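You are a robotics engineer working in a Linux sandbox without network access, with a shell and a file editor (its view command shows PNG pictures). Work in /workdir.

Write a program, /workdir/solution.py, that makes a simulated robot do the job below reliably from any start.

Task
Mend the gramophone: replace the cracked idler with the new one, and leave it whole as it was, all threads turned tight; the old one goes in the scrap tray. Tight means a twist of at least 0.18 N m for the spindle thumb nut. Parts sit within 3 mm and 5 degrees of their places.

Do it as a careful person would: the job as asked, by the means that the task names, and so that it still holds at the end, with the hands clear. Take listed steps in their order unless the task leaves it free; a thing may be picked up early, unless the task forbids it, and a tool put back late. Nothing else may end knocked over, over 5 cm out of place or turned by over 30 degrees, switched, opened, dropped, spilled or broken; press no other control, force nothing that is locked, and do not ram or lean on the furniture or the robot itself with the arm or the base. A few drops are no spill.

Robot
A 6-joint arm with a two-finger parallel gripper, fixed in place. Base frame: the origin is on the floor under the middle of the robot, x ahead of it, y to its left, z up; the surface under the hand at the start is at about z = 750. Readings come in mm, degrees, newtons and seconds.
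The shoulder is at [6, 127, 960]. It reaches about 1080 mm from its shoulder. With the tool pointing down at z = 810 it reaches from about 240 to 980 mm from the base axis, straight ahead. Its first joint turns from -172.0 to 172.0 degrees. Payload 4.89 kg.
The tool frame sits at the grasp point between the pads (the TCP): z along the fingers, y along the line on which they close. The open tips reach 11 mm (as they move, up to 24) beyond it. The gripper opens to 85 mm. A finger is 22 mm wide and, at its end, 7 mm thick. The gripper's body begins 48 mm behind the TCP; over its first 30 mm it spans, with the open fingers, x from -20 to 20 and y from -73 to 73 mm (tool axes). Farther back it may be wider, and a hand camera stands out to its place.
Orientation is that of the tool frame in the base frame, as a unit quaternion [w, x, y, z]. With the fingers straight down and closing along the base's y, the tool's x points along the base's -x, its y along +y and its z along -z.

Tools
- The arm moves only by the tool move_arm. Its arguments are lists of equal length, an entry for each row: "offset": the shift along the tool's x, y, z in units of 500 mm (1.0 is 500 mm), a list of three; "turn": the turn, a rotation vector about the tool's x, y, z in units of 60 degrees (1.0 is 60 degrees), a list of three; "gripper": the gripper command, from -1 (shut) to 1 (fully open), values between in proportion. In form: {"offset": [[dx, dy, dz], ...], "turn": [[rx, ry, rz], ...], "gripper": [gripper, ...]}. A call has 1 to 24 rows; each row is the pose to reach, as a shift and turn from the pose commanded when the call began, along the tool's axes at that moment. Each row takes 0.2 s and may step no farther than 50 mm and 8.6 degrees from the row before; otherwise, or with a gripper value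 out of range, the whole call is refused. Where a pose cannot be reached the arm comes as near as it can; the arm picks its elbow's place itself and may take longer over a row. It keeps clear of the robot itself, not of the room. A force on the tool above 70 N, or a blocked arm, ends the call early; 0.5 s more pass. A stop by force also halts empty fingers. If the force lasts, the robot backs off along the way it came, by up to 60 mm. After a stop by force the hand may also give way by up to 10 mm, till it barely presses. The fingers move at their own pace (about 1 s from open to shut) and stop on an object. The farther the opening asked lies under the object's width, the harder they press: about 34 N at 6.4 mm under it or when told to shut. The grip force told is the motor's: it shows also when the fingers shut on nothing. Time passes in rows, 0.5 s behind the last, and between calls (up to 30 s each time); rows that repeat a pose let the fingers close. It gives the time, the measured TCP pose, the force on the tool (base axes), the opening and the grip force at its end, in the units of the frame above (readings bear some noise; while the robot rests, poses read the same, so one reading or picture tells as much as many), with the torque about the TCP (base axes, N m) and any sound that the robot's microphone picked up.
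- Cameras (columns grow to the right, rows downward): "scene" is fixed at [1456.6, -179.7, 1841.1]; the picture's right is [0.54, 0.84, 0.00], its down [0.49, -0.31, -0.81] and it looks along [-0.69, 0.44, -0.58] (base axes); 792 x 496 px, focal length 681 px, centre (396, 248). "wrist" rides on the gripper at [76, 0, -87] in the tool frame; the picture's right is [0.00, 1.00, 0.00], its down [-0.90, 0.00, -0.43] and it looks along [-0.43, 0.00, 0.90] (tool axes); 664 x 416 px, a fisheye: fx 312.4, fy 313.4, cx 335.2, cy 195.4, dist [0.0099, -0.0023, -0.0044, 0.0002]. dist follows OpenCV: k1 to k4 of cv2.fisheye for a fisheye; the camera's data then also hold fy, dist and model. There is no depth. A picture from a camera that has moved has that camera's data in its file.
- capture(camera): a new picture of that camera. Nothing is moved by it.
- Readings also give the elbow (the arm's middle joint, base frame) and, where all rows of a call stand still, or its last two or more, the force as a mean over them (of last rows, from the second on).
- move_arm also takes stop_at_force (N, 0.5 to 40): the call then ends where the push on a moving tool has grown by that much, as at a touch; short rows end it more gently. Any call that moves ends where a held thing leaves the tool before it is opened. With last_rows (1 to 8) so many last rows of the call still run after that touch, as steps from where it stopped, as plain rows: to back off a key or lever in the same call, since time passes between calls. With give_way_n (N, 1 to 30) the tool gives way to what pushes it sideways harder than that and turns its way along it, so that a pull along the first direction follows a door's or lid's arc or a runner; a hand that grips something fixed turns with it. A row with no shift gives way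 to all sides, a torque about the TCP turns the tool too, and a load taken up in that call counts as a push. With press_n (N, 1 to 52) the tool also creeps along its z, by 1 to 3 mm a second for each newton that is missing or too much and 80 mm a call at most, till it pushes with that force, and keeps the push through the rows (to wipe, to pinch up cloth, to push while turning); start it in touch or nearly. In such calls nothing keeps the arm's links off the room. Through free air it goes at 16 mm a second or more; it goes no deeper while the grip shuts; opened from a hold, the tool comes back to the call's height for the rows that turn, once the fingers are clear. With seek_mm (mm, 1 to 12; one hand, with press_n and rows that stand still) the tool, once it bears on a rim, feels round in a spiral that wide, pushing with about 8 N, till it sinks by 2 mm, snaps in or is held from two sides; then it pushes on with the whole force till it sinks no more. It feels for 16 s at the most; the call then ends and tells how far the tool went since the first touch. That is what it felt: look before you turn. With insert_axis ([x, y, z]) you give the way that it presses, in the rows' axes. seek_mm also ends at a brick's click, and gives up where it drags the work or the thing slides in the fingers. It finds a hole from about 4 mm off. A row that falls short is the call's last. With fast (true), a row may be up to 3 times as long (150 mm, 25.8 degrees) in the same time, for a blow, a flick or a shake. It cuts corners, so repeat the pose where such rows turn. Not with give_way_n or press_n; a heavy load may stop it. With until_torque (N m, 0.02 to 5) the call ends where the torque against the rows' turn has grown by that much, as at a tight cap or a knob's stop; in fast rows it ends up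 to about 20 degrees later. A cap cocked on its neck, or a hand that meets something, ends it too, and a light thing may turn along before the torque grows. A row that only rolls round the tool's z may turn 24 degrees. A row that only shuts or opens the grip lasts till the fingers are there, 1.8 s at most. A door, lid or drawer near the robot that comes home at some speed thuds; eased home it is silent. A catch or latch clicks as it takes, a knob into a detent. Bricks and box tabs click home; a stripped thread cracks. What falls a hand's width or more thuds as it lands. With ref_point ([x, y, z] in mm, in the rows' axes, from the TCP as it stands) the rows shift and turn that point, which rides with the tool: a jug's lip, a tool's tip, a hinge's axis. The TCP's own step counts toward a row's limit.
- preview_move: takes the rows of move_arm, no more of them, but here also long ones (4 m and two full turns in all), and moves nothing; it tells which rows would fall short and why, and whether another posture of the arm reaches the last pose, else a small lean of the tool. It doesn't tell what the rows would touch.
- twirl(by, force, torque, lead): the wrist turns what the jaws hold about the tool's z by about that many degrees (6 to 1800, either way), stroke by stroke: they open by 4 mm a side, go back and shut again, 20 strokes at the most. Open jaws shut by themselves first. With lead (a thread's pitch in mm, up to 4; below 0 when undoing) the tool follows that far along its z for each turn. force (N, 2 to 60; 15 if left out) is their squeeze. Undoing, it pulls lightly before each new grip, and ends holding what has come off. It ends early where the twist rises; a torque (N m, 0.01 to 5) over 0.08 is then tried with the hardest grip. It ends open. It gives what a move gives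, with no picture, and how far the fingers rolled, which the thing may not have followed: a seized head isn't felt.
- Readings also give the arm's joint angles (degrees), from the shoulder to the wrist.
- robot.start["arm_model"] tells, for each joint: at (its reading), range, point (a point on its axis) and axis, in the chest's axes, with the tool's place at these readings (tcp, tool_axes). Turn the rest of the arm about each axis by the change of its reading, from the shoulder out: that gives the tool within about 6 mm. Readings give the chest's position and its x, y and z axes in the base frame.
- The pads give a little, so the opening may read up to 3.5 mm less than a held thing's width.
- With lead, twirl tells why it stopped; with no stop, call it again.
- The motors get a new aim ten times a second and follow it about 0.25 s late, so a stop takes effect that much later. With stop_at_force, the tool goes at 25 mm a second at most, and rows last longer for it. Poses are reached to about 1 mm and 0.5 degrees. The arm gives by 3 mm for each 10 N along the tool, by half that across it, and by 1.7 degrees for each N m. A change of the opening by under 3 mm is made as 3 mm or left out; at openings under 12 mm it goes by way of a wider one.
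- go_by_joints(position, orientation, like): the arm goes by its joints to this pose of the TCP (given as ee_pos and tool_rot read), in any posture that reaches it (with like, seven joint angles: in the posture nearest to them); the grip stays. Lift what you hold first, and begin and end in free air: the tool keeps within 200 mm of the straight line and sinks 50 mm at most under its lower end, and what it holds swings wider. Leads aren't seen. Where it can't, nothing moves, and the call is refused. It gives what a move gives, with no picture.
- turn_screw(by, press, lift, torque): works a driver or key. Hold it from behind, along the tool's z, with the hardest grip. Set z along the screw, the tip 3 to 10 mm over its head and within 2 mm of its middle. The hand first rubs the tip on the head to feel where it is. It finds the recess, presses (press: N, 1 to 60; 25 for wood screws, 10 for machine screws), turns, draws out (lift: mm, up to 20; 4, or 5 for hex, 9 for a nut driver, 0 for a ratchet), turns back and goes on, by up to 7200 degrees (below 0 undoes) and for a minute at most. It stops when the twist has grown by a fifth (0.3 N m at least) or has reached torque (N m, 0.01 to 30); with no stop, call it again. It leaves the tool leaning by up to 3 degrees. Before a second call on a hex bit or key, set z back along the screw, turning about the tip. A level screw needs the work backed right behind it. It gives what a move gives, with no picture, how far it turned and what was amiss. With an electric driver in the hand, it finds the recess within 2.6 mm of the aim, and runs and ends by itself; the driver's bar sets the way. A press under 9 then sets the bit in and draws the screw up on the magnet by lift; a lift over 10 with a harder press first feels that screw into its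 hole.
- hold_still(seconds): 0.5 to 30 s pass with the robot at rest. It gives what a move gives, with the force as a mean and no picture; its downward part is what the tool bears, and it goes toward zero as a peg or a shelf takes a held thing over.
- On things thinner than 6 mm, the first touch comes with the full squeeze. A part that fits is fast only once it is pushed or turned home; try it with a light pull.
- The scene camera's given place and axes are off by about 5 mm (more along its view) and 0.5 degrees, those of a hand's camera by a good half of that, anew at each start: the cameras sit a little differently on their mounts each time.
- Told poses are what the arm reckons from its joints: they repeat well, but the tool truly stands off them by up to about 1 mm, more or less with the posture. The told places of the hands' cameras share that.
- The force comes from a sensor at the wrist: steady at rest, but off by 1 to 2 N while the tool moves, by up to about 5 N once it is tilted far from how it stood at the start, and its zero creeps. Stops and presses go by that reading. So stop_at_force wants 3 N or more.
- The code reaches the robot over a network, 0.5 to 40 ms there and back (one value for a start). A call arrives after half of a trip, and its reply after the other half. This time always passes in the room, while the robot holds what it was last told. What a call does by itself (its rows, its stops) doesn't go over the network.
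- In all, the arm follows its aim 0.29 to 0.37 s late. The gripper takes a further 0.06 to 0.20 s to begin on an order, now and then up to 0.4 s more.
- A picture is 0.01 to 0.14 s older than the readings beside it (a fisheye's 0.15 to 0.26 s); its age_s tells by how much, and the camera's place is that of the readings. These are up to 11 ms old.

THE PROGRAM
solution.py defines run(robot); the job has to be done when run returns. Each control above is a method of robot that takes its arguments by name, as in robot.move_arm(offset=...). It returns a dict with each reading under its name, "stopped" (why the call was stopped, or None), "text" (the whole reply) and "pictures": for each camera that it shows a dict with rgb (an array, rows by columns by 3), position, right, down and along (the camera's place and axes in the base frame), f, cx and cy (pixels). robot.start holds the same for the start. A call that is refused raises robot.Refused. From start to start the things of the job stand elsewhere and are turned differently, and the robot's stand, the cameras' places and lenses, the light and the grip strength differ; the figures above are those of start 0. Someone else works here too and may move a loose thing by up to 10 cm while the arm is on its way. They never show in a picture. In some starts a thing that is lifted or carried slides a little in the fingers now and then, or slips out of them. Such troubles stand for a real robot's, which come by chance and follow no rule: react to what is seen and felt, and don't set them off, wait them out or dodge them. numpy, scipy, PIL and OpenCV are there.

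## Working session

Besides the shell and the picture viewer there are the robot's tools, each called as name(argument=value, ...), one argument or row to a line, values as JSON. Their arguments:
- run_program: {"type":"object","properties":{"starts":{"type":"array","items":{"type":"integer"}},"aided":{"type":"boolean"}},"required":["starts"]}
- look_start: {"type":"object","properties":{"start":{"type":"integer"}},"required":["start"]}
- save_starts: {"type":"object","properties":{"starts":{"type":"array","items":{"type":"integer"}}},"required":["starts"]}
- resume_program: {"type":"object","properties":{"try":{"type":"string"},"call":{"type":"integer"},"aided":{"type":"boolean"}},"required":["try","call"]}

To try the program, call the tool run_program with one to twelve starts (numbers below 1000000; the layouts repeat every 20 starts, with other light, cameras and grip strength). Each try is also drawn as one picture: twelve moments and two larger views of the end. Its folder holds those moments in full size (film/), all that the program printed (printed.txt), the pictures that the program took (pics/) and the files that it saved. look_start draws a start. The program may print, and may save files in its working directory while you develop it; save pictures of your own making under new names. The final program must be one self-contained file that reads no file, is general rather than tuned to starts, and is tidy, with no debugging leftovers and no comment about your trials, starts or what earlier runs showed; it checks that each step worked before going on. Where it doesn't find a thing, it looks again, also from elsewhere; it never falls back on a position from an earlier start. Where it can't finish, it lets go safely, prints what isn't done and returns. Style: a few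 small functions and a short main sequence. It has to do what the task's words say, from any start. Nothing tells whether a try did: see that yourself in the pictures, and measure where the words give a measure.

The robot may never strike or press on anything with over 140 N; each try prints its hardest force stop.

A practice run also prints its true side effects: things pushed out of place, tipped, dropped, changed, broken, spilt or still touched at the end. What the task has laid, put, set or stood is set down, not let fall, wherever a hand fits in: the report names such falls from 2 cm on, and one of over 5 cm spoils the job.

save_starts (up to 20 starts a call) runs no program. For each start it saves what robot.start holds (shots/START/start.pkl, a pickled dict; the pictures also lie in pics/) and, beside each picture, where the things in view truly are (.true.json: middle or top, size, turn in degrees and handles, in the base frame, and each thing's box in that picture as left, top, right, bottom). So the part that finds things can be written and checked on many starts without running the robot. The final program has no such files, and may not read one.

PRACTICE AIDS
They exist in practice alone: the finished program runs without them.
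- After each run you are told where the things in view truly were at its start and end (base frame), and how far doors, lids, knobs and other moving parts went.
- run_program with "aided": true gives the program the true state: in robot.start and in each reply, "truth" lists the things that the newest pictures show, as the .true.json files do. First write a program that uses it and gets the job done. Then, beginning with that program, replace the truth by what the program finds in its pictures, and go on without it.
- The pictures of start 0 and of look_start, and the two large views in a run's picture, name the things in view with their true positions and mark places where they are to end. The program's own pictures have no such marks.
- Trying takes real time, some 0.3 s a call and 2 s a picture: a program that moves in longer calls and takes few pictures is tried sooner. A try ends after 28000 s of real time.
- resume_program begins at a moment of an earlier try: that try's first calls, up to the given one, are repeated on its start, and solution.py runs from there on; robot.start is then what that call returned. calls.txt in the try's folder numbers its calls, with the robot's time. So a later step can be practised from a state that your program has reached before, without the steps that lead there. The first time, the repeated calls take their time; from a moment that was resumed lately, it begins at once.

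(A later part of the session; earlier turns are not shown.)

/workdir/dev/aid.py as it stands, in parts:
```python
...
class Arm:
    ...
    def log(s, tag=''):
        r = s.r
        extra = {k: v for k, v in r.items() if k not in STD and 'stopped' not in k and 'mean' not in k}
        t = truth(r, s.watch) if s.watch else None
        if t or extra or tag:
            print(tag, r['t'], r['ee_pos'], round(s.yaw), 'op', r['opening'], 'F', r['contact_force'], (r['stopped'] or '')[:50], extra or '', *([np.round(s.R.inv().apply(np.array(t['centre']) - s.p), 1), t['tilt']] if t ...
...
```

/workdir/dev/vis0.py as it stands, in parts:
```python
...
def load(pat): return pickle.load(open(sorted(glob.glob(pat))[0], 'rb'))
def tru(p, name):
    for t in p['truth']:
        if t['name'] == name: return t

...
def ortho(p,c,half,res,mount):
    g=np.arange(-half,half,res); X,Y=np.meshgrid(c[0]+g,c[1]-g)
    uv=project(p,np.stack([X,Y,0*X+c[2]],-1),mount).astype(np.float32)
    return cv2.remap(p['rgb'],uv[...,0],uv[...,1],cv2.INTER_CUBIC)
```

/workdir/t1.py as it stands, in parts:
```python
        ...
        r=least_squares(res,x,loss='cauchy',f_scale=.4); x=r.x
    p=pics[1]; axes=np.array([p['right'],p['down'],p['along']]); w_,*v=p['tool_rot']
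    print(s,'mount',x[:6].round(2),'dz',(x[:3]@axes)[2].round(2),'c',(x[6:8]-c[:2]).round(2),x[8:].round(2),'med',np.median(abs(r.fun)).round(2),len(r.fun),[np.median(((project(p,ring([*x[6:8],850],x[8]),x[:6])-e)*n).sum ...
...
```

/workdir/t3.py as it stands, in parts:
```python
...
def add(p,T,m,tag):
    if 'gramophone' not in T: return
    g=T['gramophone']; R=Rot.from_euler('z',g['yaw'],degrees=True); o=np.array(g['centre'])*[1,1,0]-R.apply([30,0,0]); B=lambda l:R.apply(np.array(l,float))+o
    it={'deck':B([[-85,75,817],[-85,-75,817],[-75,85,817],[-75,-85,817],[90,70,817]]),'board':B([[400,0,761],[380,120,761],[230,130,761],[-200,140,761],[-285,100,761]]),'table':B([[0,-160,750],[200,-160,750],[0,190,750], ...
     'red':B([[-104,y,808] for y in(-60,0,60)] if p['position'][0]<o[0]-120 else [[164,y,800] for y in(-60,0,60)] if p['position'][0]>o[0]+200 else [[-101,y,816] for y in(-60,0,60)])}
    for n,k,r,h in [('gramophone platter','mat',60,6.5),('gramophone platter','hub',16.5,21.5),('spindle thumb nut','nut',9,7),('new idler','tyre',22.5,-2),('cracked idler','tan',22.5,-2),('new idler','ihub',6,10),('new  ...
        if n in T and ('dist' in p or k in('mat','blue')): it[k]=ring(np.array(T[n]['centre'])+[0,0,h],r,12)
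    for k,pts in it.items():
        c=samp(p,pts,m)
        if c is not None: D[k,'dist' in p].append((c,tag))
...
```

View /workdir/v/a.png

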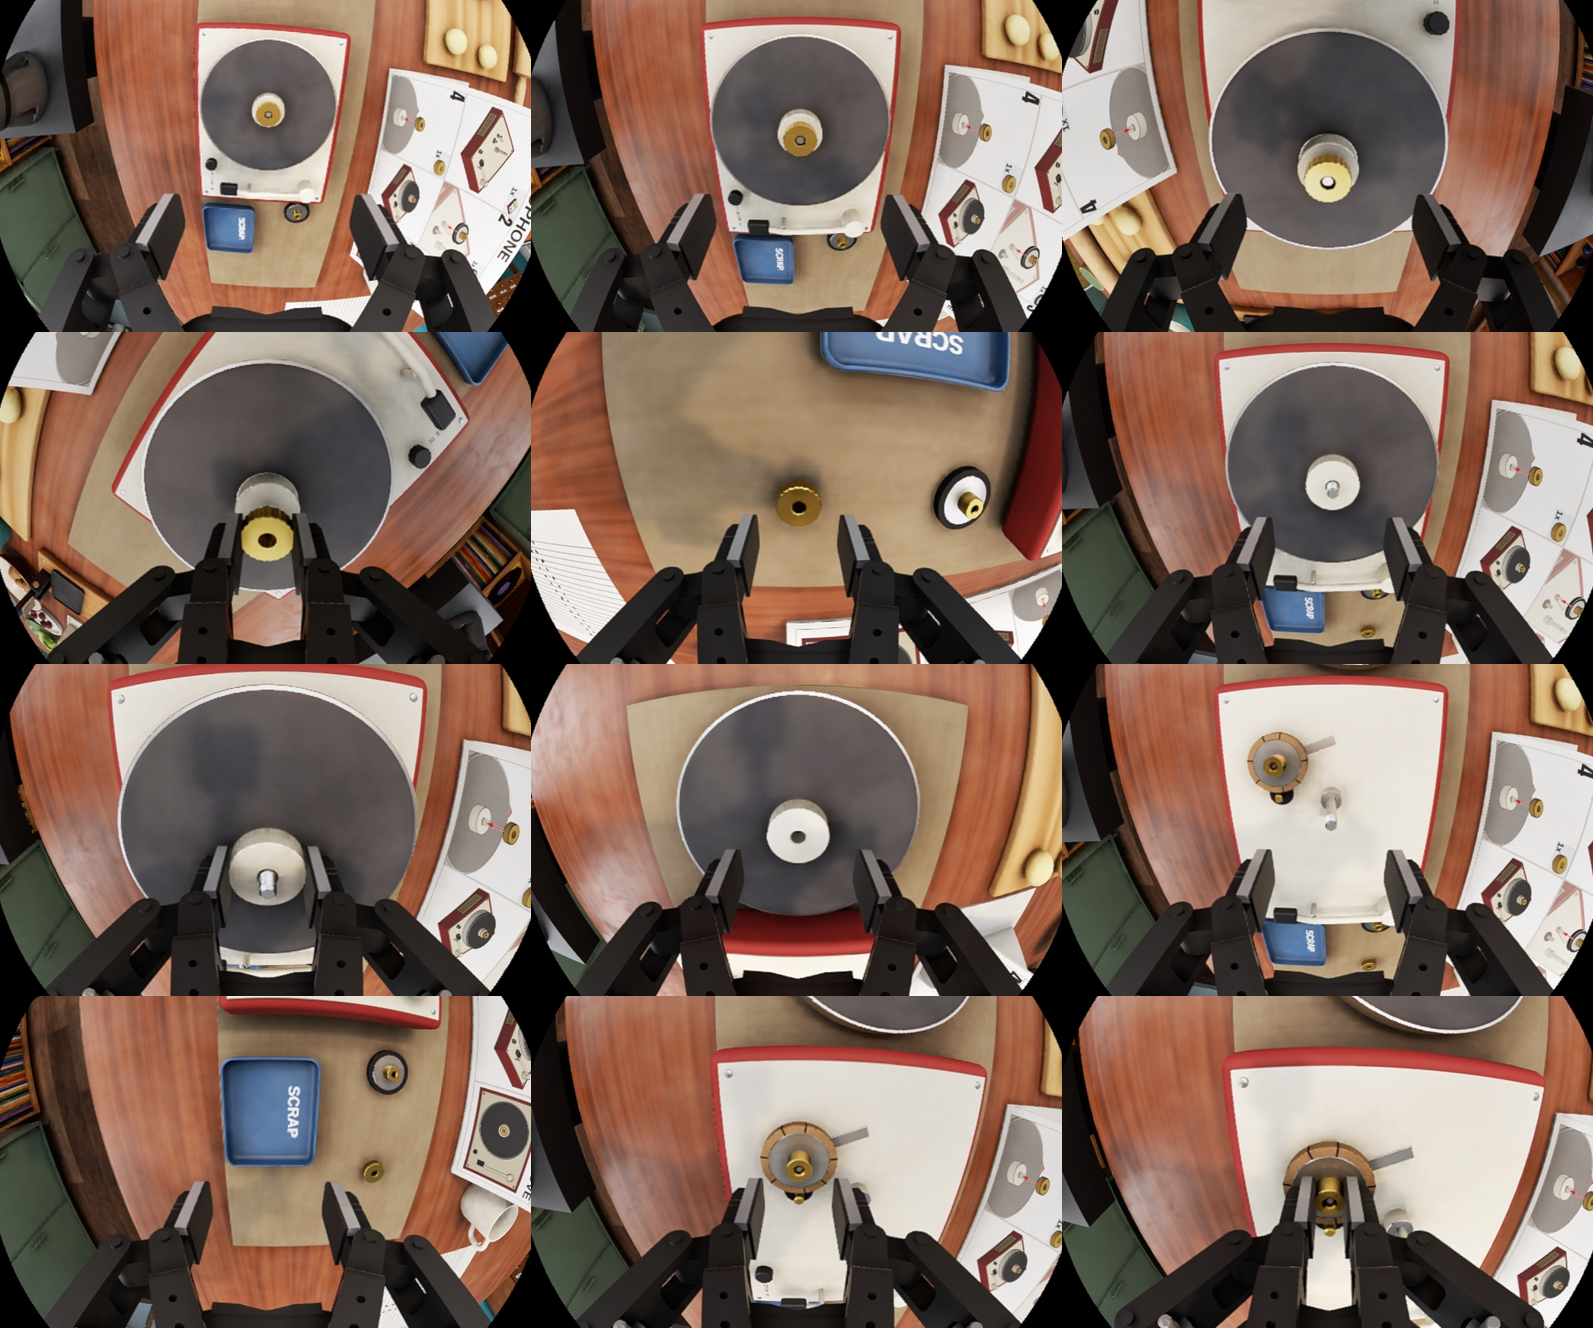

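View /workdir/v/b.png

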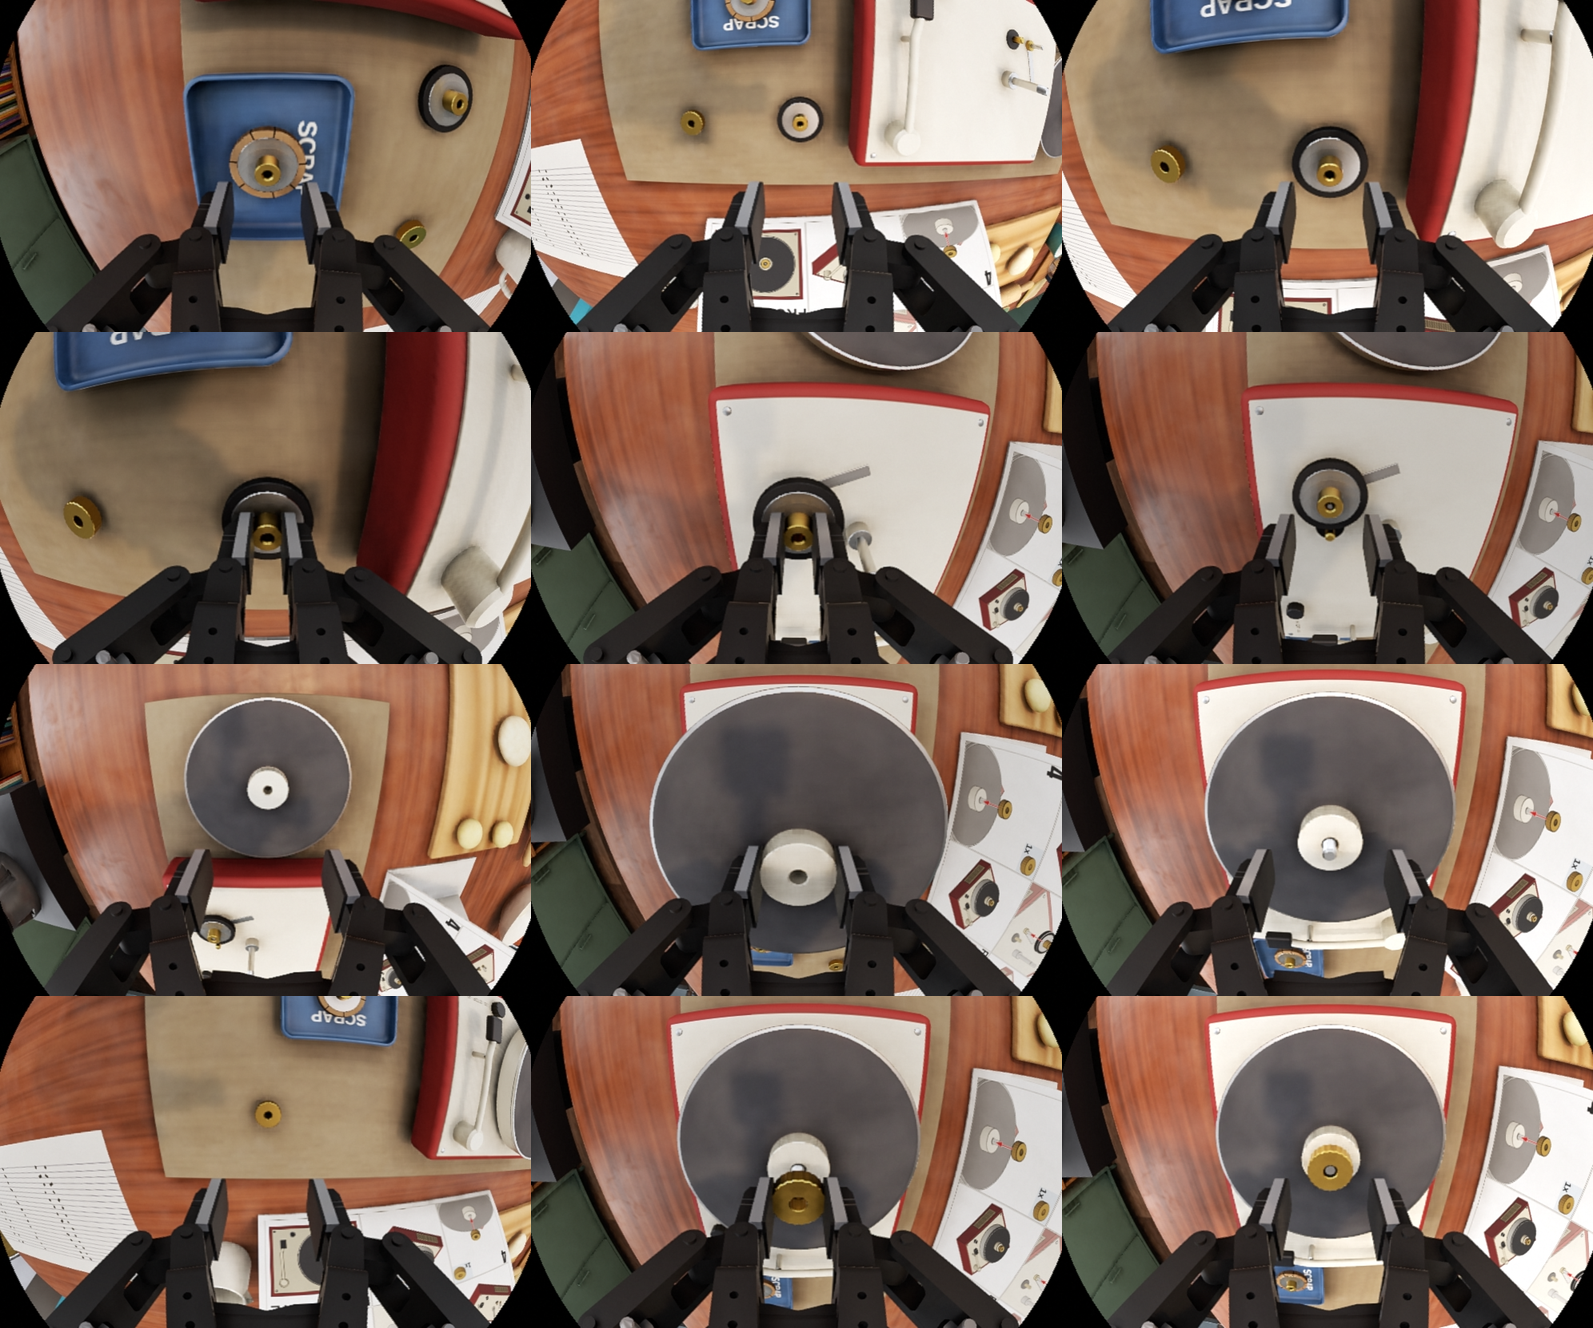

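View /workdir/v/c.png

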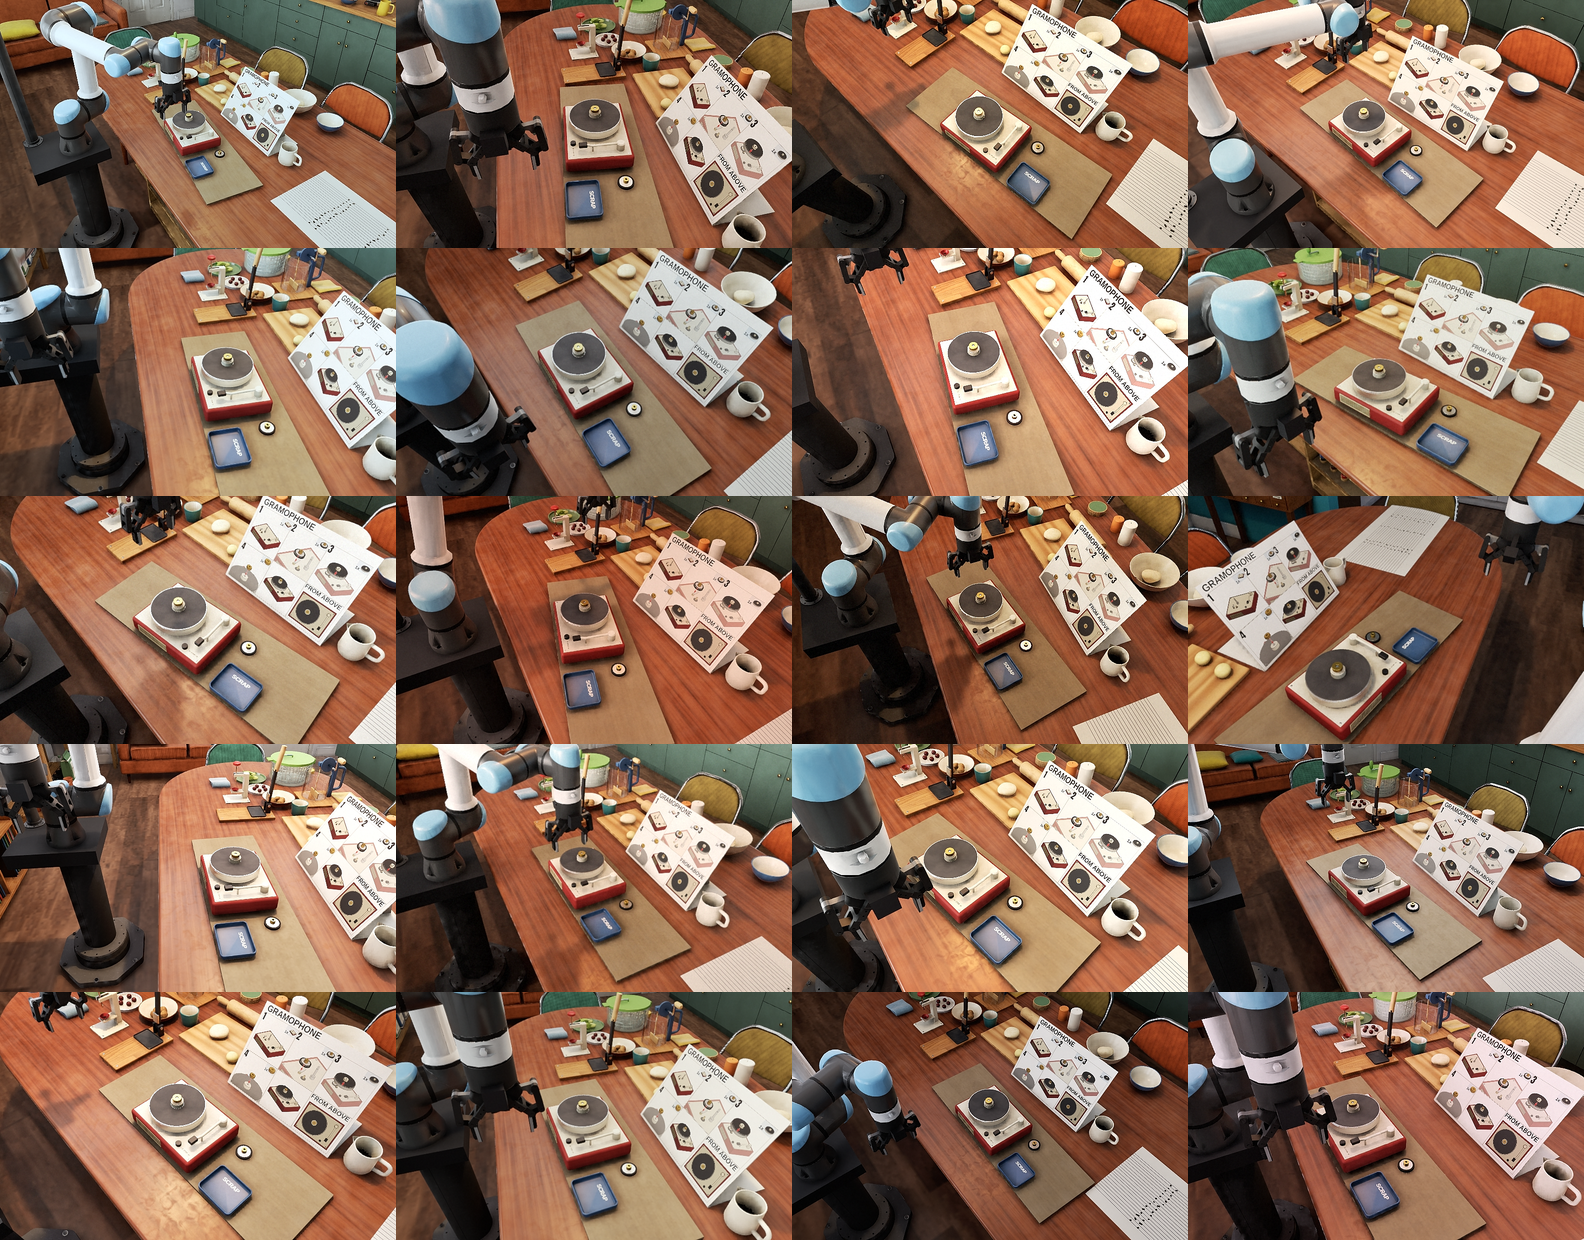

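```bash
cd /workdir && cat > t4.py <<'E'
exec(open('dev/vis0.py').read())
M=pickle.load(open('dev/mounts.pkl','rb'))
rows=[]
for s in (3,5):
    row=[]
    for tag,name,dz,half in (('old_near','cracked idler',-2,34),('old_left','cracked idler',-2,34),('new_near','new idler',-2,34),('new_left','new idler',-2,34)):
        p=load(f'runs/008_start{s}/*_{tag}.pkl'); c=np.array(tru(p,name)['centre'])+[0,0,dz]
        row.append(ortho(p,c,half,half/200,M[s][:6])[:400,:400])
    rows.append(np.hstack(row)); row=[]
    for tag,name,dz,half in (('nuton_near','spindle thumb nut',7,24),('platon_near','gramophone platter',21.5,34),('platon_near','gramophone platter',6.5,100),('tray','scrap tray',9,80)):
        p=load(f'runs/008_start{s}/*_{tag}.pkl'); c=np.array(tru(p,name)['centre'])+[0,0,dz]
        row.append(ortho(p,c,half,half/200,M[s][:6])[:400,:400])
    rows.append(np.hstack(row))
cv2.imwrite('v/m.png',np.vstack(rows)[...,::-1])
E
python3 t4.py; grep -n twirl runs/008_start3/printed.txt | cut -c1-330
```

```text
2:twirl 100.1 [120.9, 482.4, 896.3] 216 op 39.2 F [0.0, 0.0, -0.4]  {'fingers rolled': -940.0, 'strokes': 6} [ 0.1  0.6 21.3] 0
5:twirl 176.4 [121.3, 482.7, 898.6] 216 op 39.2 F [0.5, -0.2, -0.2]  {'fingers rolled': -940.0, 'strokes': 6} [-0.4  0.4 19.6] 0
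10:twirl 210.9 [121.1, 482.4, 904.0] 216 op 25.9 F [0.4, -0.3, -1.1] it has come off its thread and is still held {'fingers rolled': -400.0, 'strokes': 3} [-0.3  0.3 20. ] 0
73:twirl 478.6 [120.9, 483.0, 896.8] -84 op 39.2 F [-0.5, -0.2, -0.6]  {'fingers rolled': 980.0, 'strokes': 6} [-1.   0.1 20.8] 0
75:twirl 546.3 [121.2, 482.7, 895.3] -84 op 41.2 F [0.1, 0.5, 0.0]  {'fingers rolled': 980.0, 'strokes': 6} [-0.6  0.  22.3] 0
77:twirl 575.8 [120.4, 482.2, 895.3] 20 op 41.2 F [0.6, -0.1, -0.3] the twist at the wrist rose to the torque asked fo {'fingers rolled': 211.0, 'strokes': 3} [-0.4 -0.5 23.3] 0
```

View /workdir/v/m.png

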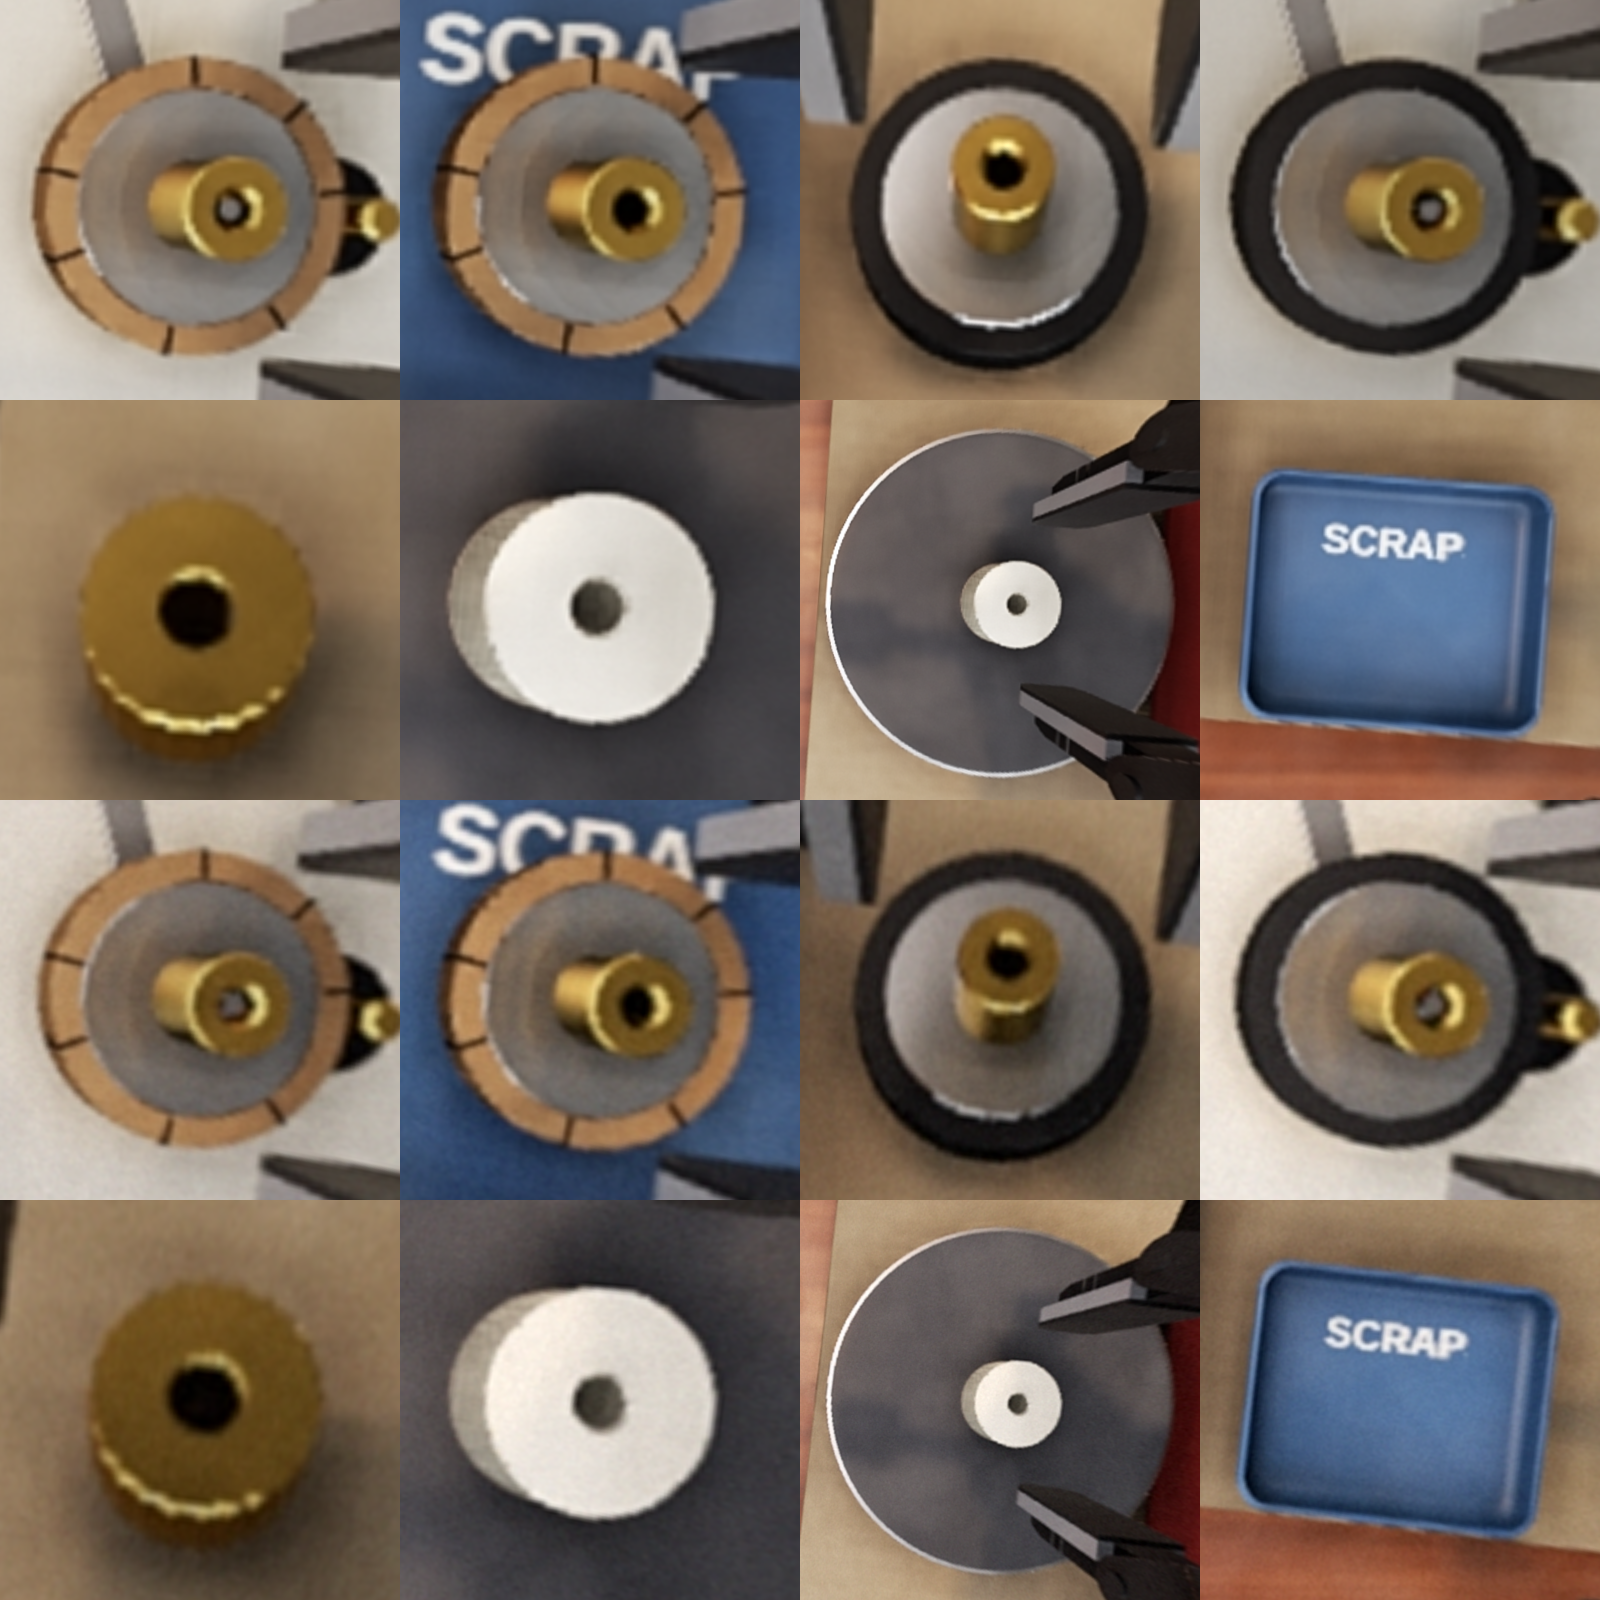

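```bash
cd /workdir && cat > dev/see.py <<'E'
"""Mend the gramophone: nut off, platter off, idlers swapped, platter on, nut tight.

Lengths are in mm and angles in degrees, in the robot's base frame unless said otherwise.
"""
from typing import NamedTuple

import cv2
import numpy as np
from scipy.optimize import least_squares
from scipy.spatial.transform import Rotation

UP = np.array([0.0, 0.0, 1.0])

# ---------------------------------------------------------------- the things

# Colours as brightness, yellowness and redness, in the units of View.colour.
GROUND, BRASS, HOLE = (0, 0.9, 0.6), (0, 3, 1), (-0.7, 0.8, 0.4)
SILVER, BLACK, TAN = (0, 0.2, 0.2), (-2.4, 0.4, 0.2), (0, 1.6, 1.3)
MAT, CREAM, RED, BLUE = (-1.2, 0.3, 0.3), (0.8, 0.4, 0.2), (-0.8, 0, 3.5), (-0.3, -1.5, -1)


class Shape(NamedTuple):
    name: str
    solids: tuple           # (radius, bottom, top, colour); later ones lie over earlier ones
    tilts: tuple = (0,)     # the ways in which it can come to rest
    grip: float = 0         # height of the TCP over its foot when it is held
    width: float = 0        # what the jaws close on
    aspect: float = 1       # length over width
    squareness: float = 2   # 2 is round
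    around: tuple = GROUND

    @property
    def radius(self):
        return max(solid[0] for solid in self.solids)

    @property
    def height(self):
        return max(solid[2] for solid in self.solids)


def idler(name, tyre):
    solids = ((25, 0, 8, tyre), (20, 0, 8.1, SILVER), (8.7, -0.1, 20, BRASS), (3, -0.2, 20.1, HOLE))
    return Shape(name, solids, (0, 180, 145, 90), grip=34, width=15)


OLD, NEW = idler("cracked idler", TAN), idler("new idler", BLACK)
NUT = Shape("thumb nut", ((7.5, 0, 4, BRASS), (13.8, 4, 14, BRASS), (4.3, -0.1, 14.1, HOLE)),
            (0, 180, 90), grip=26, width=26)
PLATTER = Shape("platter", ((86.5, 0, 26, CREAM), (84.5, 26, 28, MAT), (19.5, 28, 43, CREAM)),
                (0, 12, 24, 36), grip=52.5, width=37)
DECK = Shape("gramophone", ((98, -0.1, 0, CREAM),), aspect=128 / 98, squareness=60, around=RED)
TRAY = Shape("scrap tray", ((50, 0, 18, BLUE),), aspect=1.2, squareness=12)


class Pose(NamedTuple):
    foot: np.ndarray
    turn: Rotation = Rotation.identity()

    def at(self, points):
        return self.foot + self.turn.apply(points)

    def local(self, points):
        return (points - self.foot) @ self.turn.as_matrix()

    @property
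    def tilt(self):
        return np.degrees(np.arccos(np.clip(self.turn.apply(UP)[2], -1, 1)))


def turned(yaw, tilt=0):
    return Rotation.from_euler("yz", [tilt, yaw], degrees=True)


def unit(vectors):
    return vectors / (np.linalg.norm(vectors, axis=-1, keepdims=True) + 1e-9)


def circle(count):
    angles = np.arange(count) * 2 * np.pi / count
    return np.stack([np.cos(angles), np.sin(angles), np.zeros(count)], -1)


def reach_of(shape, points):
    """How far out from the shape's axis the points lie, counted in its own outline."""
    return np.linalg.norm(points[..., :2] / [shape.aspect, 1], shape.squareness, axis=-1)


def rims(shape):
    """Points on the upper and lower rim of each solid, and the rim's direction there."""
    points, tangents = [], []
    for radius, bottom, top, _ in shape.solids:
        ring = circle(int(min(8 + 2 * radius, 120)))
        ring *= radius / reach_of(shape, ring)[:, None]
        points += [ring + bottom * UP, ring + top * UP]
        tangents += [np.roll(ring, -1, 0) - np.roll(ring, 1, 0)] * 2
    return np.vstack(points), np.vstack(tangents)


def colour_along(shape, points, rays):
    """The first colour that rays through these points meet."""
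    track = points[:, None] + 2 * shape.radius * np.linspace(-1, 1, 61)[:, None] ** 3 * rays[:, None]
    out, high = reach_of(shape, track), track[..., 2]
    met = np.zeros(out.shape, int)
    for number, (radius, bottom, top, _) in enumerate(shape.solids, 1):
        met[(out < radius) & (bottom <= high) & (high <= top)] = number
    first = met[np.arange(len(met)), (met > 0).argmax(1)]
    return np.array([shape.around] + [solid[3] for solid in shape.solids], float)[first]


def edges(shape, pose, eye):
    """The colour edges that show from the eye: points and normals in the shape's frame, colour steps."""
    points, tangents = rims(shape)
    rays = unit(points - pose.local(eye))
    normals = unit(np.cross(tangents, rays))
    steps = colour_along(shape, points + 0.3 * normals, rays) - colour_along(shape, points - 0.3 * normals, rays)
    shown = np.linalg.norm(steps, axis=1) > 0.5
    return points[shown], normals[shown], steps[shown] / (steps[shown] ** 2).sum(1, keepdims=True)


# ---------------------------------------------------------------- seeing

FINGERTIP = 24          # how far the fingers reach beyond the TCP


class View:
    """A picture with its camera; mount is the camera's shift and turn off its told place."""

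    def __init__(self, picture, mount=np.zeros(6), hand=None, opening=0):
        self.camera, self.mount, self.hand, self.opening = picture, mount, hand, opening
        self.axes = np.array([picture["right"], picture["down"], picture["along"]], float)
        red, green, blue = cv2.split(cv2.GaussianBlur(picture["rgb"].astype(np.float32), (0, 0), 0.8))
        total = red + green + blue + 30
        self.colour = cv2.merge([np.log(total) / 0.5, (green - blue) / total / 0.07, (red - green) / total / 0.12])

    @property
    def eye(self):
        return self.camera["position"] + self.mount[:3] @ self.axes

    def project(self, points, mount=None):
        mount = self.mount if mount is None else mount
        seen = ((points - self.camera["position"]) @ self.axes.T - mount[:3]) \
            @ Rotation.from_rotvec(mount[3:], degrees=True).as_matrix()
        if "dist" in self.camera:
            off = np.hypot(seen[..., 0], seen[..., 1]) + 1e-9
            angle = np.arctan2(off, seen[..., 2])
            scale = angle * np.polyval([*self.camera["dist"][::-1], 1], angle ** 2) / off
        else:
            scale = 1 / np.maximum(seen[..., 2], 1)
        focal = [self.camera["f"], self.camera.get("fy", self.camera["f"])]
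        return seen[..., :2] * scale[..., None] * focal + [self.camera["cx"], self.camera["cy"]]

    def sample(self, pixels):
        return cv2.remap(self.colour, pixels.astype(np.float32), None, cv2.INTER_LINEAR, borderMode=cv2.BORDER_REPLICATE)

    def shows(self, points, pixels):
        """Whether points lie in the picture and not behind the fingers."""
        shown = ((pixels > 2) & (pixels < np.array(self.colour.shape[1::-1]) - 3)).all(-1)
        if self.hand is None:
            return shown
        eye = self.hand.local(self.eye)
        rays = self.hand.local(points) - eye
        tips = eye + rays * ((FINGERTIP - eye[2]) / np.maximum(rays[..., 2:], FINGERTIP - eye[2]))
        return shown & (tips[..., 0] > -45) & ((tips[..., 0] > 14) | (abs(tips[..., 1]) < self.opening / 2 - 1))


def match(views, shape, pose, feet=None, width=1.0):
    """How well the pictures bear out the shape's edges, from -1 to 1; one figure for each foot."""
    feet = pose.foot[None] if feet is None else feet
    marks = []
    for view in views:
        points, normals, steps = edges(shape, pose, view.eye)
        points, normals = feet[:, None] + pose.turn.apply(points), pose.turn.apply(normals) * width
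        ahead, behind = view.project(points + normals), view.project(points - normals)
        agree = np.clip(1.5 * ((view.sample(ahead) - view.sample(behind)) * steps).sum(-1), -1, 1)
        shown = view.shows(points, ahead)
        marks.append((agree * shown).sum(1) / np.maximum(shown.sum(1), 0.7 * len(steps)))
    return np.mean(marks, 0)


def trace(view, shape, pose, reach):
    """Follow each edge along its normal to where the picture shows it."""
    points, normals, steps = edges(shape, pose, view.eye)
    pixels = view.project(pose.at(points))
    across = unit(view.project(pose.at(points + normals)) - pixels)
    shifts = np.arange(-reach, reach + 0.1, 0.25)
    profile = (view.sample(pixels[:, None] + shifts[:, None] * across[:, None]) * steps[:, None]).sum(-1)
    slope = profile[:, 6:] - profile[:, :-6]
    best, strength = slope.argmax(1), slope.max(1)
    good = view.shows(pose.at(points), pixels) & (strength > 0.12) & (best > 0) & (best < slope.shape[1] - 1)
    return points[good], (pixels + shifts[best + 3, None] * across)[good], across[good]


def fit(views, shape, pose, slack, mount_slack=np.zeros(6), reaches=(6, 3, 2)):
    """Fit the pose, and the views' mount if it has slack, to the pictured edges.

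    Slack is the spread allowed in x, y, z and in the turns about them.
    """
    spread, mount = np.r_[slack, mount_slack], views[0].mount
    free, start, change = spread > 0, pose, np.zeros(12)

    def moved(amounts):
        change[free] = amounts * spread[free]
        return Pose(start.foot + change[:3], Rotation.from_rotvec(change[3:6], degrees=True) * start.turn)

    def misfit(amounts):
        trial = moved(amounts)
        gaps = [((view.project(trial.at(points), mount + change[6:]) - pixels) * across).sum(1)
                for view, (points, pixels, across) in zip(views, traced)]
        return np.concatenate([np.arctan(gap * 3 / reach) * reach / 3 for gap in gaps] + [amounts])

    amounts = np.zeros(free.sum())
    for reach in reaches:
        traced = [trace(view, shape, pose, reach) for view in views]
        amounts = least_squares(misfit, amounts).x
        pose = moved(amounts)
        for view in views:
            view.mount = mount + change[6:]
    return pose
E
cat > dev/tst.py <<'E'
import sys, glob, pickle, time
exec(open('/workdir/dev/see.py').read())
np.set_printoptions(precision=1, suppress=True, linewidth=170)
TN={'thumb nut':'spindle thumb nut','platter':'gramophone platter'}
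def load(pat): return pickle.load(open(sorted(glob.glob(pat))[0], 'rb'))
def tru(p, shape):
    for t in p['truth']:
        if t['name'] == TN.get(shape.name, shape.name): return t
def tfoot(p, shape):
    t=tru(p,shape)
    if shape is DECK: return np.array([*t['centre'][:2],817.])
    return np.array(t['centre'])-[0,0,shape.height/2]
def mk(p, mount=np.zeros(6)):
    w,*v=p['tool_rot']
    return View(p, mount, Pose(np.array(p['ee_pos'],float), Rotation.from_quat([*v,w])), p['opening'])
def draw(view, shape, pose, half=None, sc=None, size=320):
    pts,n,st=edges(shape,pose,view.eye); uv=view.project(pose.at(pts)); sh=view.shows(pose.at(pts),uv)
    c=(uv.max(0)+uv.min(0))/2; half=(uv.max(0)-uv.min(0)).max()*.65; sc=size/2/half
    A=np.array([[sc,0,size/2-sc*c[0]],[0,sc,size/2-sc*c[1]]])
    im=cv2.warpAffine(view.camera['rgb'],A,(size,size),flags=cv2.INTER_CUBIC)
    for q,s in zip(uv,sh): cv2.circle(im,tuple(np.round((q-c)*sc+size/2).astype(int)),1,(0,255,0) if s else (255,0,255),-1)
    return im
def grid(ims,cols,out='/workdir/v/m.png'):
    ims=list(ims); ims+=[0*ims[0]]*(-len(ims)%cols)
    cv2.imwrite(out,np.vstack([np.hstack(ims[i:i+cols]) for i in range(0,len(ims),cols)])[...,::-1])
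E
cat > t5.py <<'E'
exec(open('dev/tst.py').read())
M0=pickle.load(open('dev/mounts.pkl','rb')); M={}; ims=[]
for s in range(1,7):
    ps=[load(f'runs/008_start{s}/*_{k}.pkl') for k in ('over','cal0','cal1','cal2','cal3')]
    vs=[mk(p) for p in ps]; f=tfoot(ps[0],PLATTER); t0=time.time()
    pose=fit(vs,PLATTER,Pose(f+[3,-2,0]),(20,20,0,0,0,0),np.array([4,4,10,.3,.3,.3]),(16,8,4,2,2))
    M[s]=vs[0].mount
    y=tru(ps[0],DECK)['yaw']; d0=Pose(tfoot(ps[0],DECK),turned(y))
    d=fit(vs[:2],DECK,d0,(5,5,0,0,0,3))
    print(s,pose.foot-f,np.round(vs[0].mount,2).tolist(),np.round(M0[s][:6],2).tolist(),match(vs,PLATTER,pose).round(2).tolist(),d.local(pose.foot),(d.turn*d0.turn.inv()).as_rotvec(degrees=True)[2].round(2),match(vs,DECK,d).round(2).tolist(),round(time.time()-t0,1))
    if s<4: ims+=[draw(v,PLATTER,pose) for v in vs[1:4]]+[draw(vs[1],DECK,d),draw(vs[4],NUT,Pose(pose.foot+43*UP))]
pickle.dump(M,open('dev/mounts2.pkl','wb')); grid(ims,5)
E
python3 t5.py
```

```text
1 [-0.3  0.5  0. ] [-2.12, 1.93, 3.04, 0.09, 0.26, 0.14] [-2.37, 1.71, 2.38, 0.03, 0.33, 0.1] [0.5] [-29.4   0.1   4.5] -0.19 [0.62] 0.4
2 [-0.7 -1.6  0. ] [0.27, -0.26, -5.44, -0.04, 0.28, 0.14] [0.3, -0.32, -6.41, -0.07, 0.27, 0.17] [0.44] [-29.3  -0.4   4.5] -0.31 [0.59] 0.4
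3 [-0.6 -0.3  0. ] [0.08, 0.99, -1.8, 0.27, 0.1, 0.05] [0.25, 0.92, -2.0, 0.25, 0.04, 0.17] [0.43] [-29.3   0.1   4.5] 0.03 [0.56] 0.4
4 [ 0.3 -0.1  0. ] [-1.98, 4.24, -2.52, 0.42, 0.31, 0.15] [-2.33, 3.93, -1.9, 0.34, 0.44, -0.07] [0.41] [-29.   -0.2   4.5] -0.12 [0.52] 0.4
5 [ 0.7 -0.2  0. ] [1.9, -0.32, -12.4, -0.06, 0.41, 0.21] [3.09, -0.77, -12.36, -0.18, 0.05, 1.03] [0.4] [-28.8  -0.1   4.5] 0.41 [0.54] 0.5
6 [ 0.1 -1.5  0. ] [-0.01, -2.53, -11.19, -0.12, 0.31, 0.12] [-0.57, -2.58, -11.03, -0.14, 0.46, -0.06] [0.41] [-29.   -0.    4.5] 0.37 [0.56] 0.4
```

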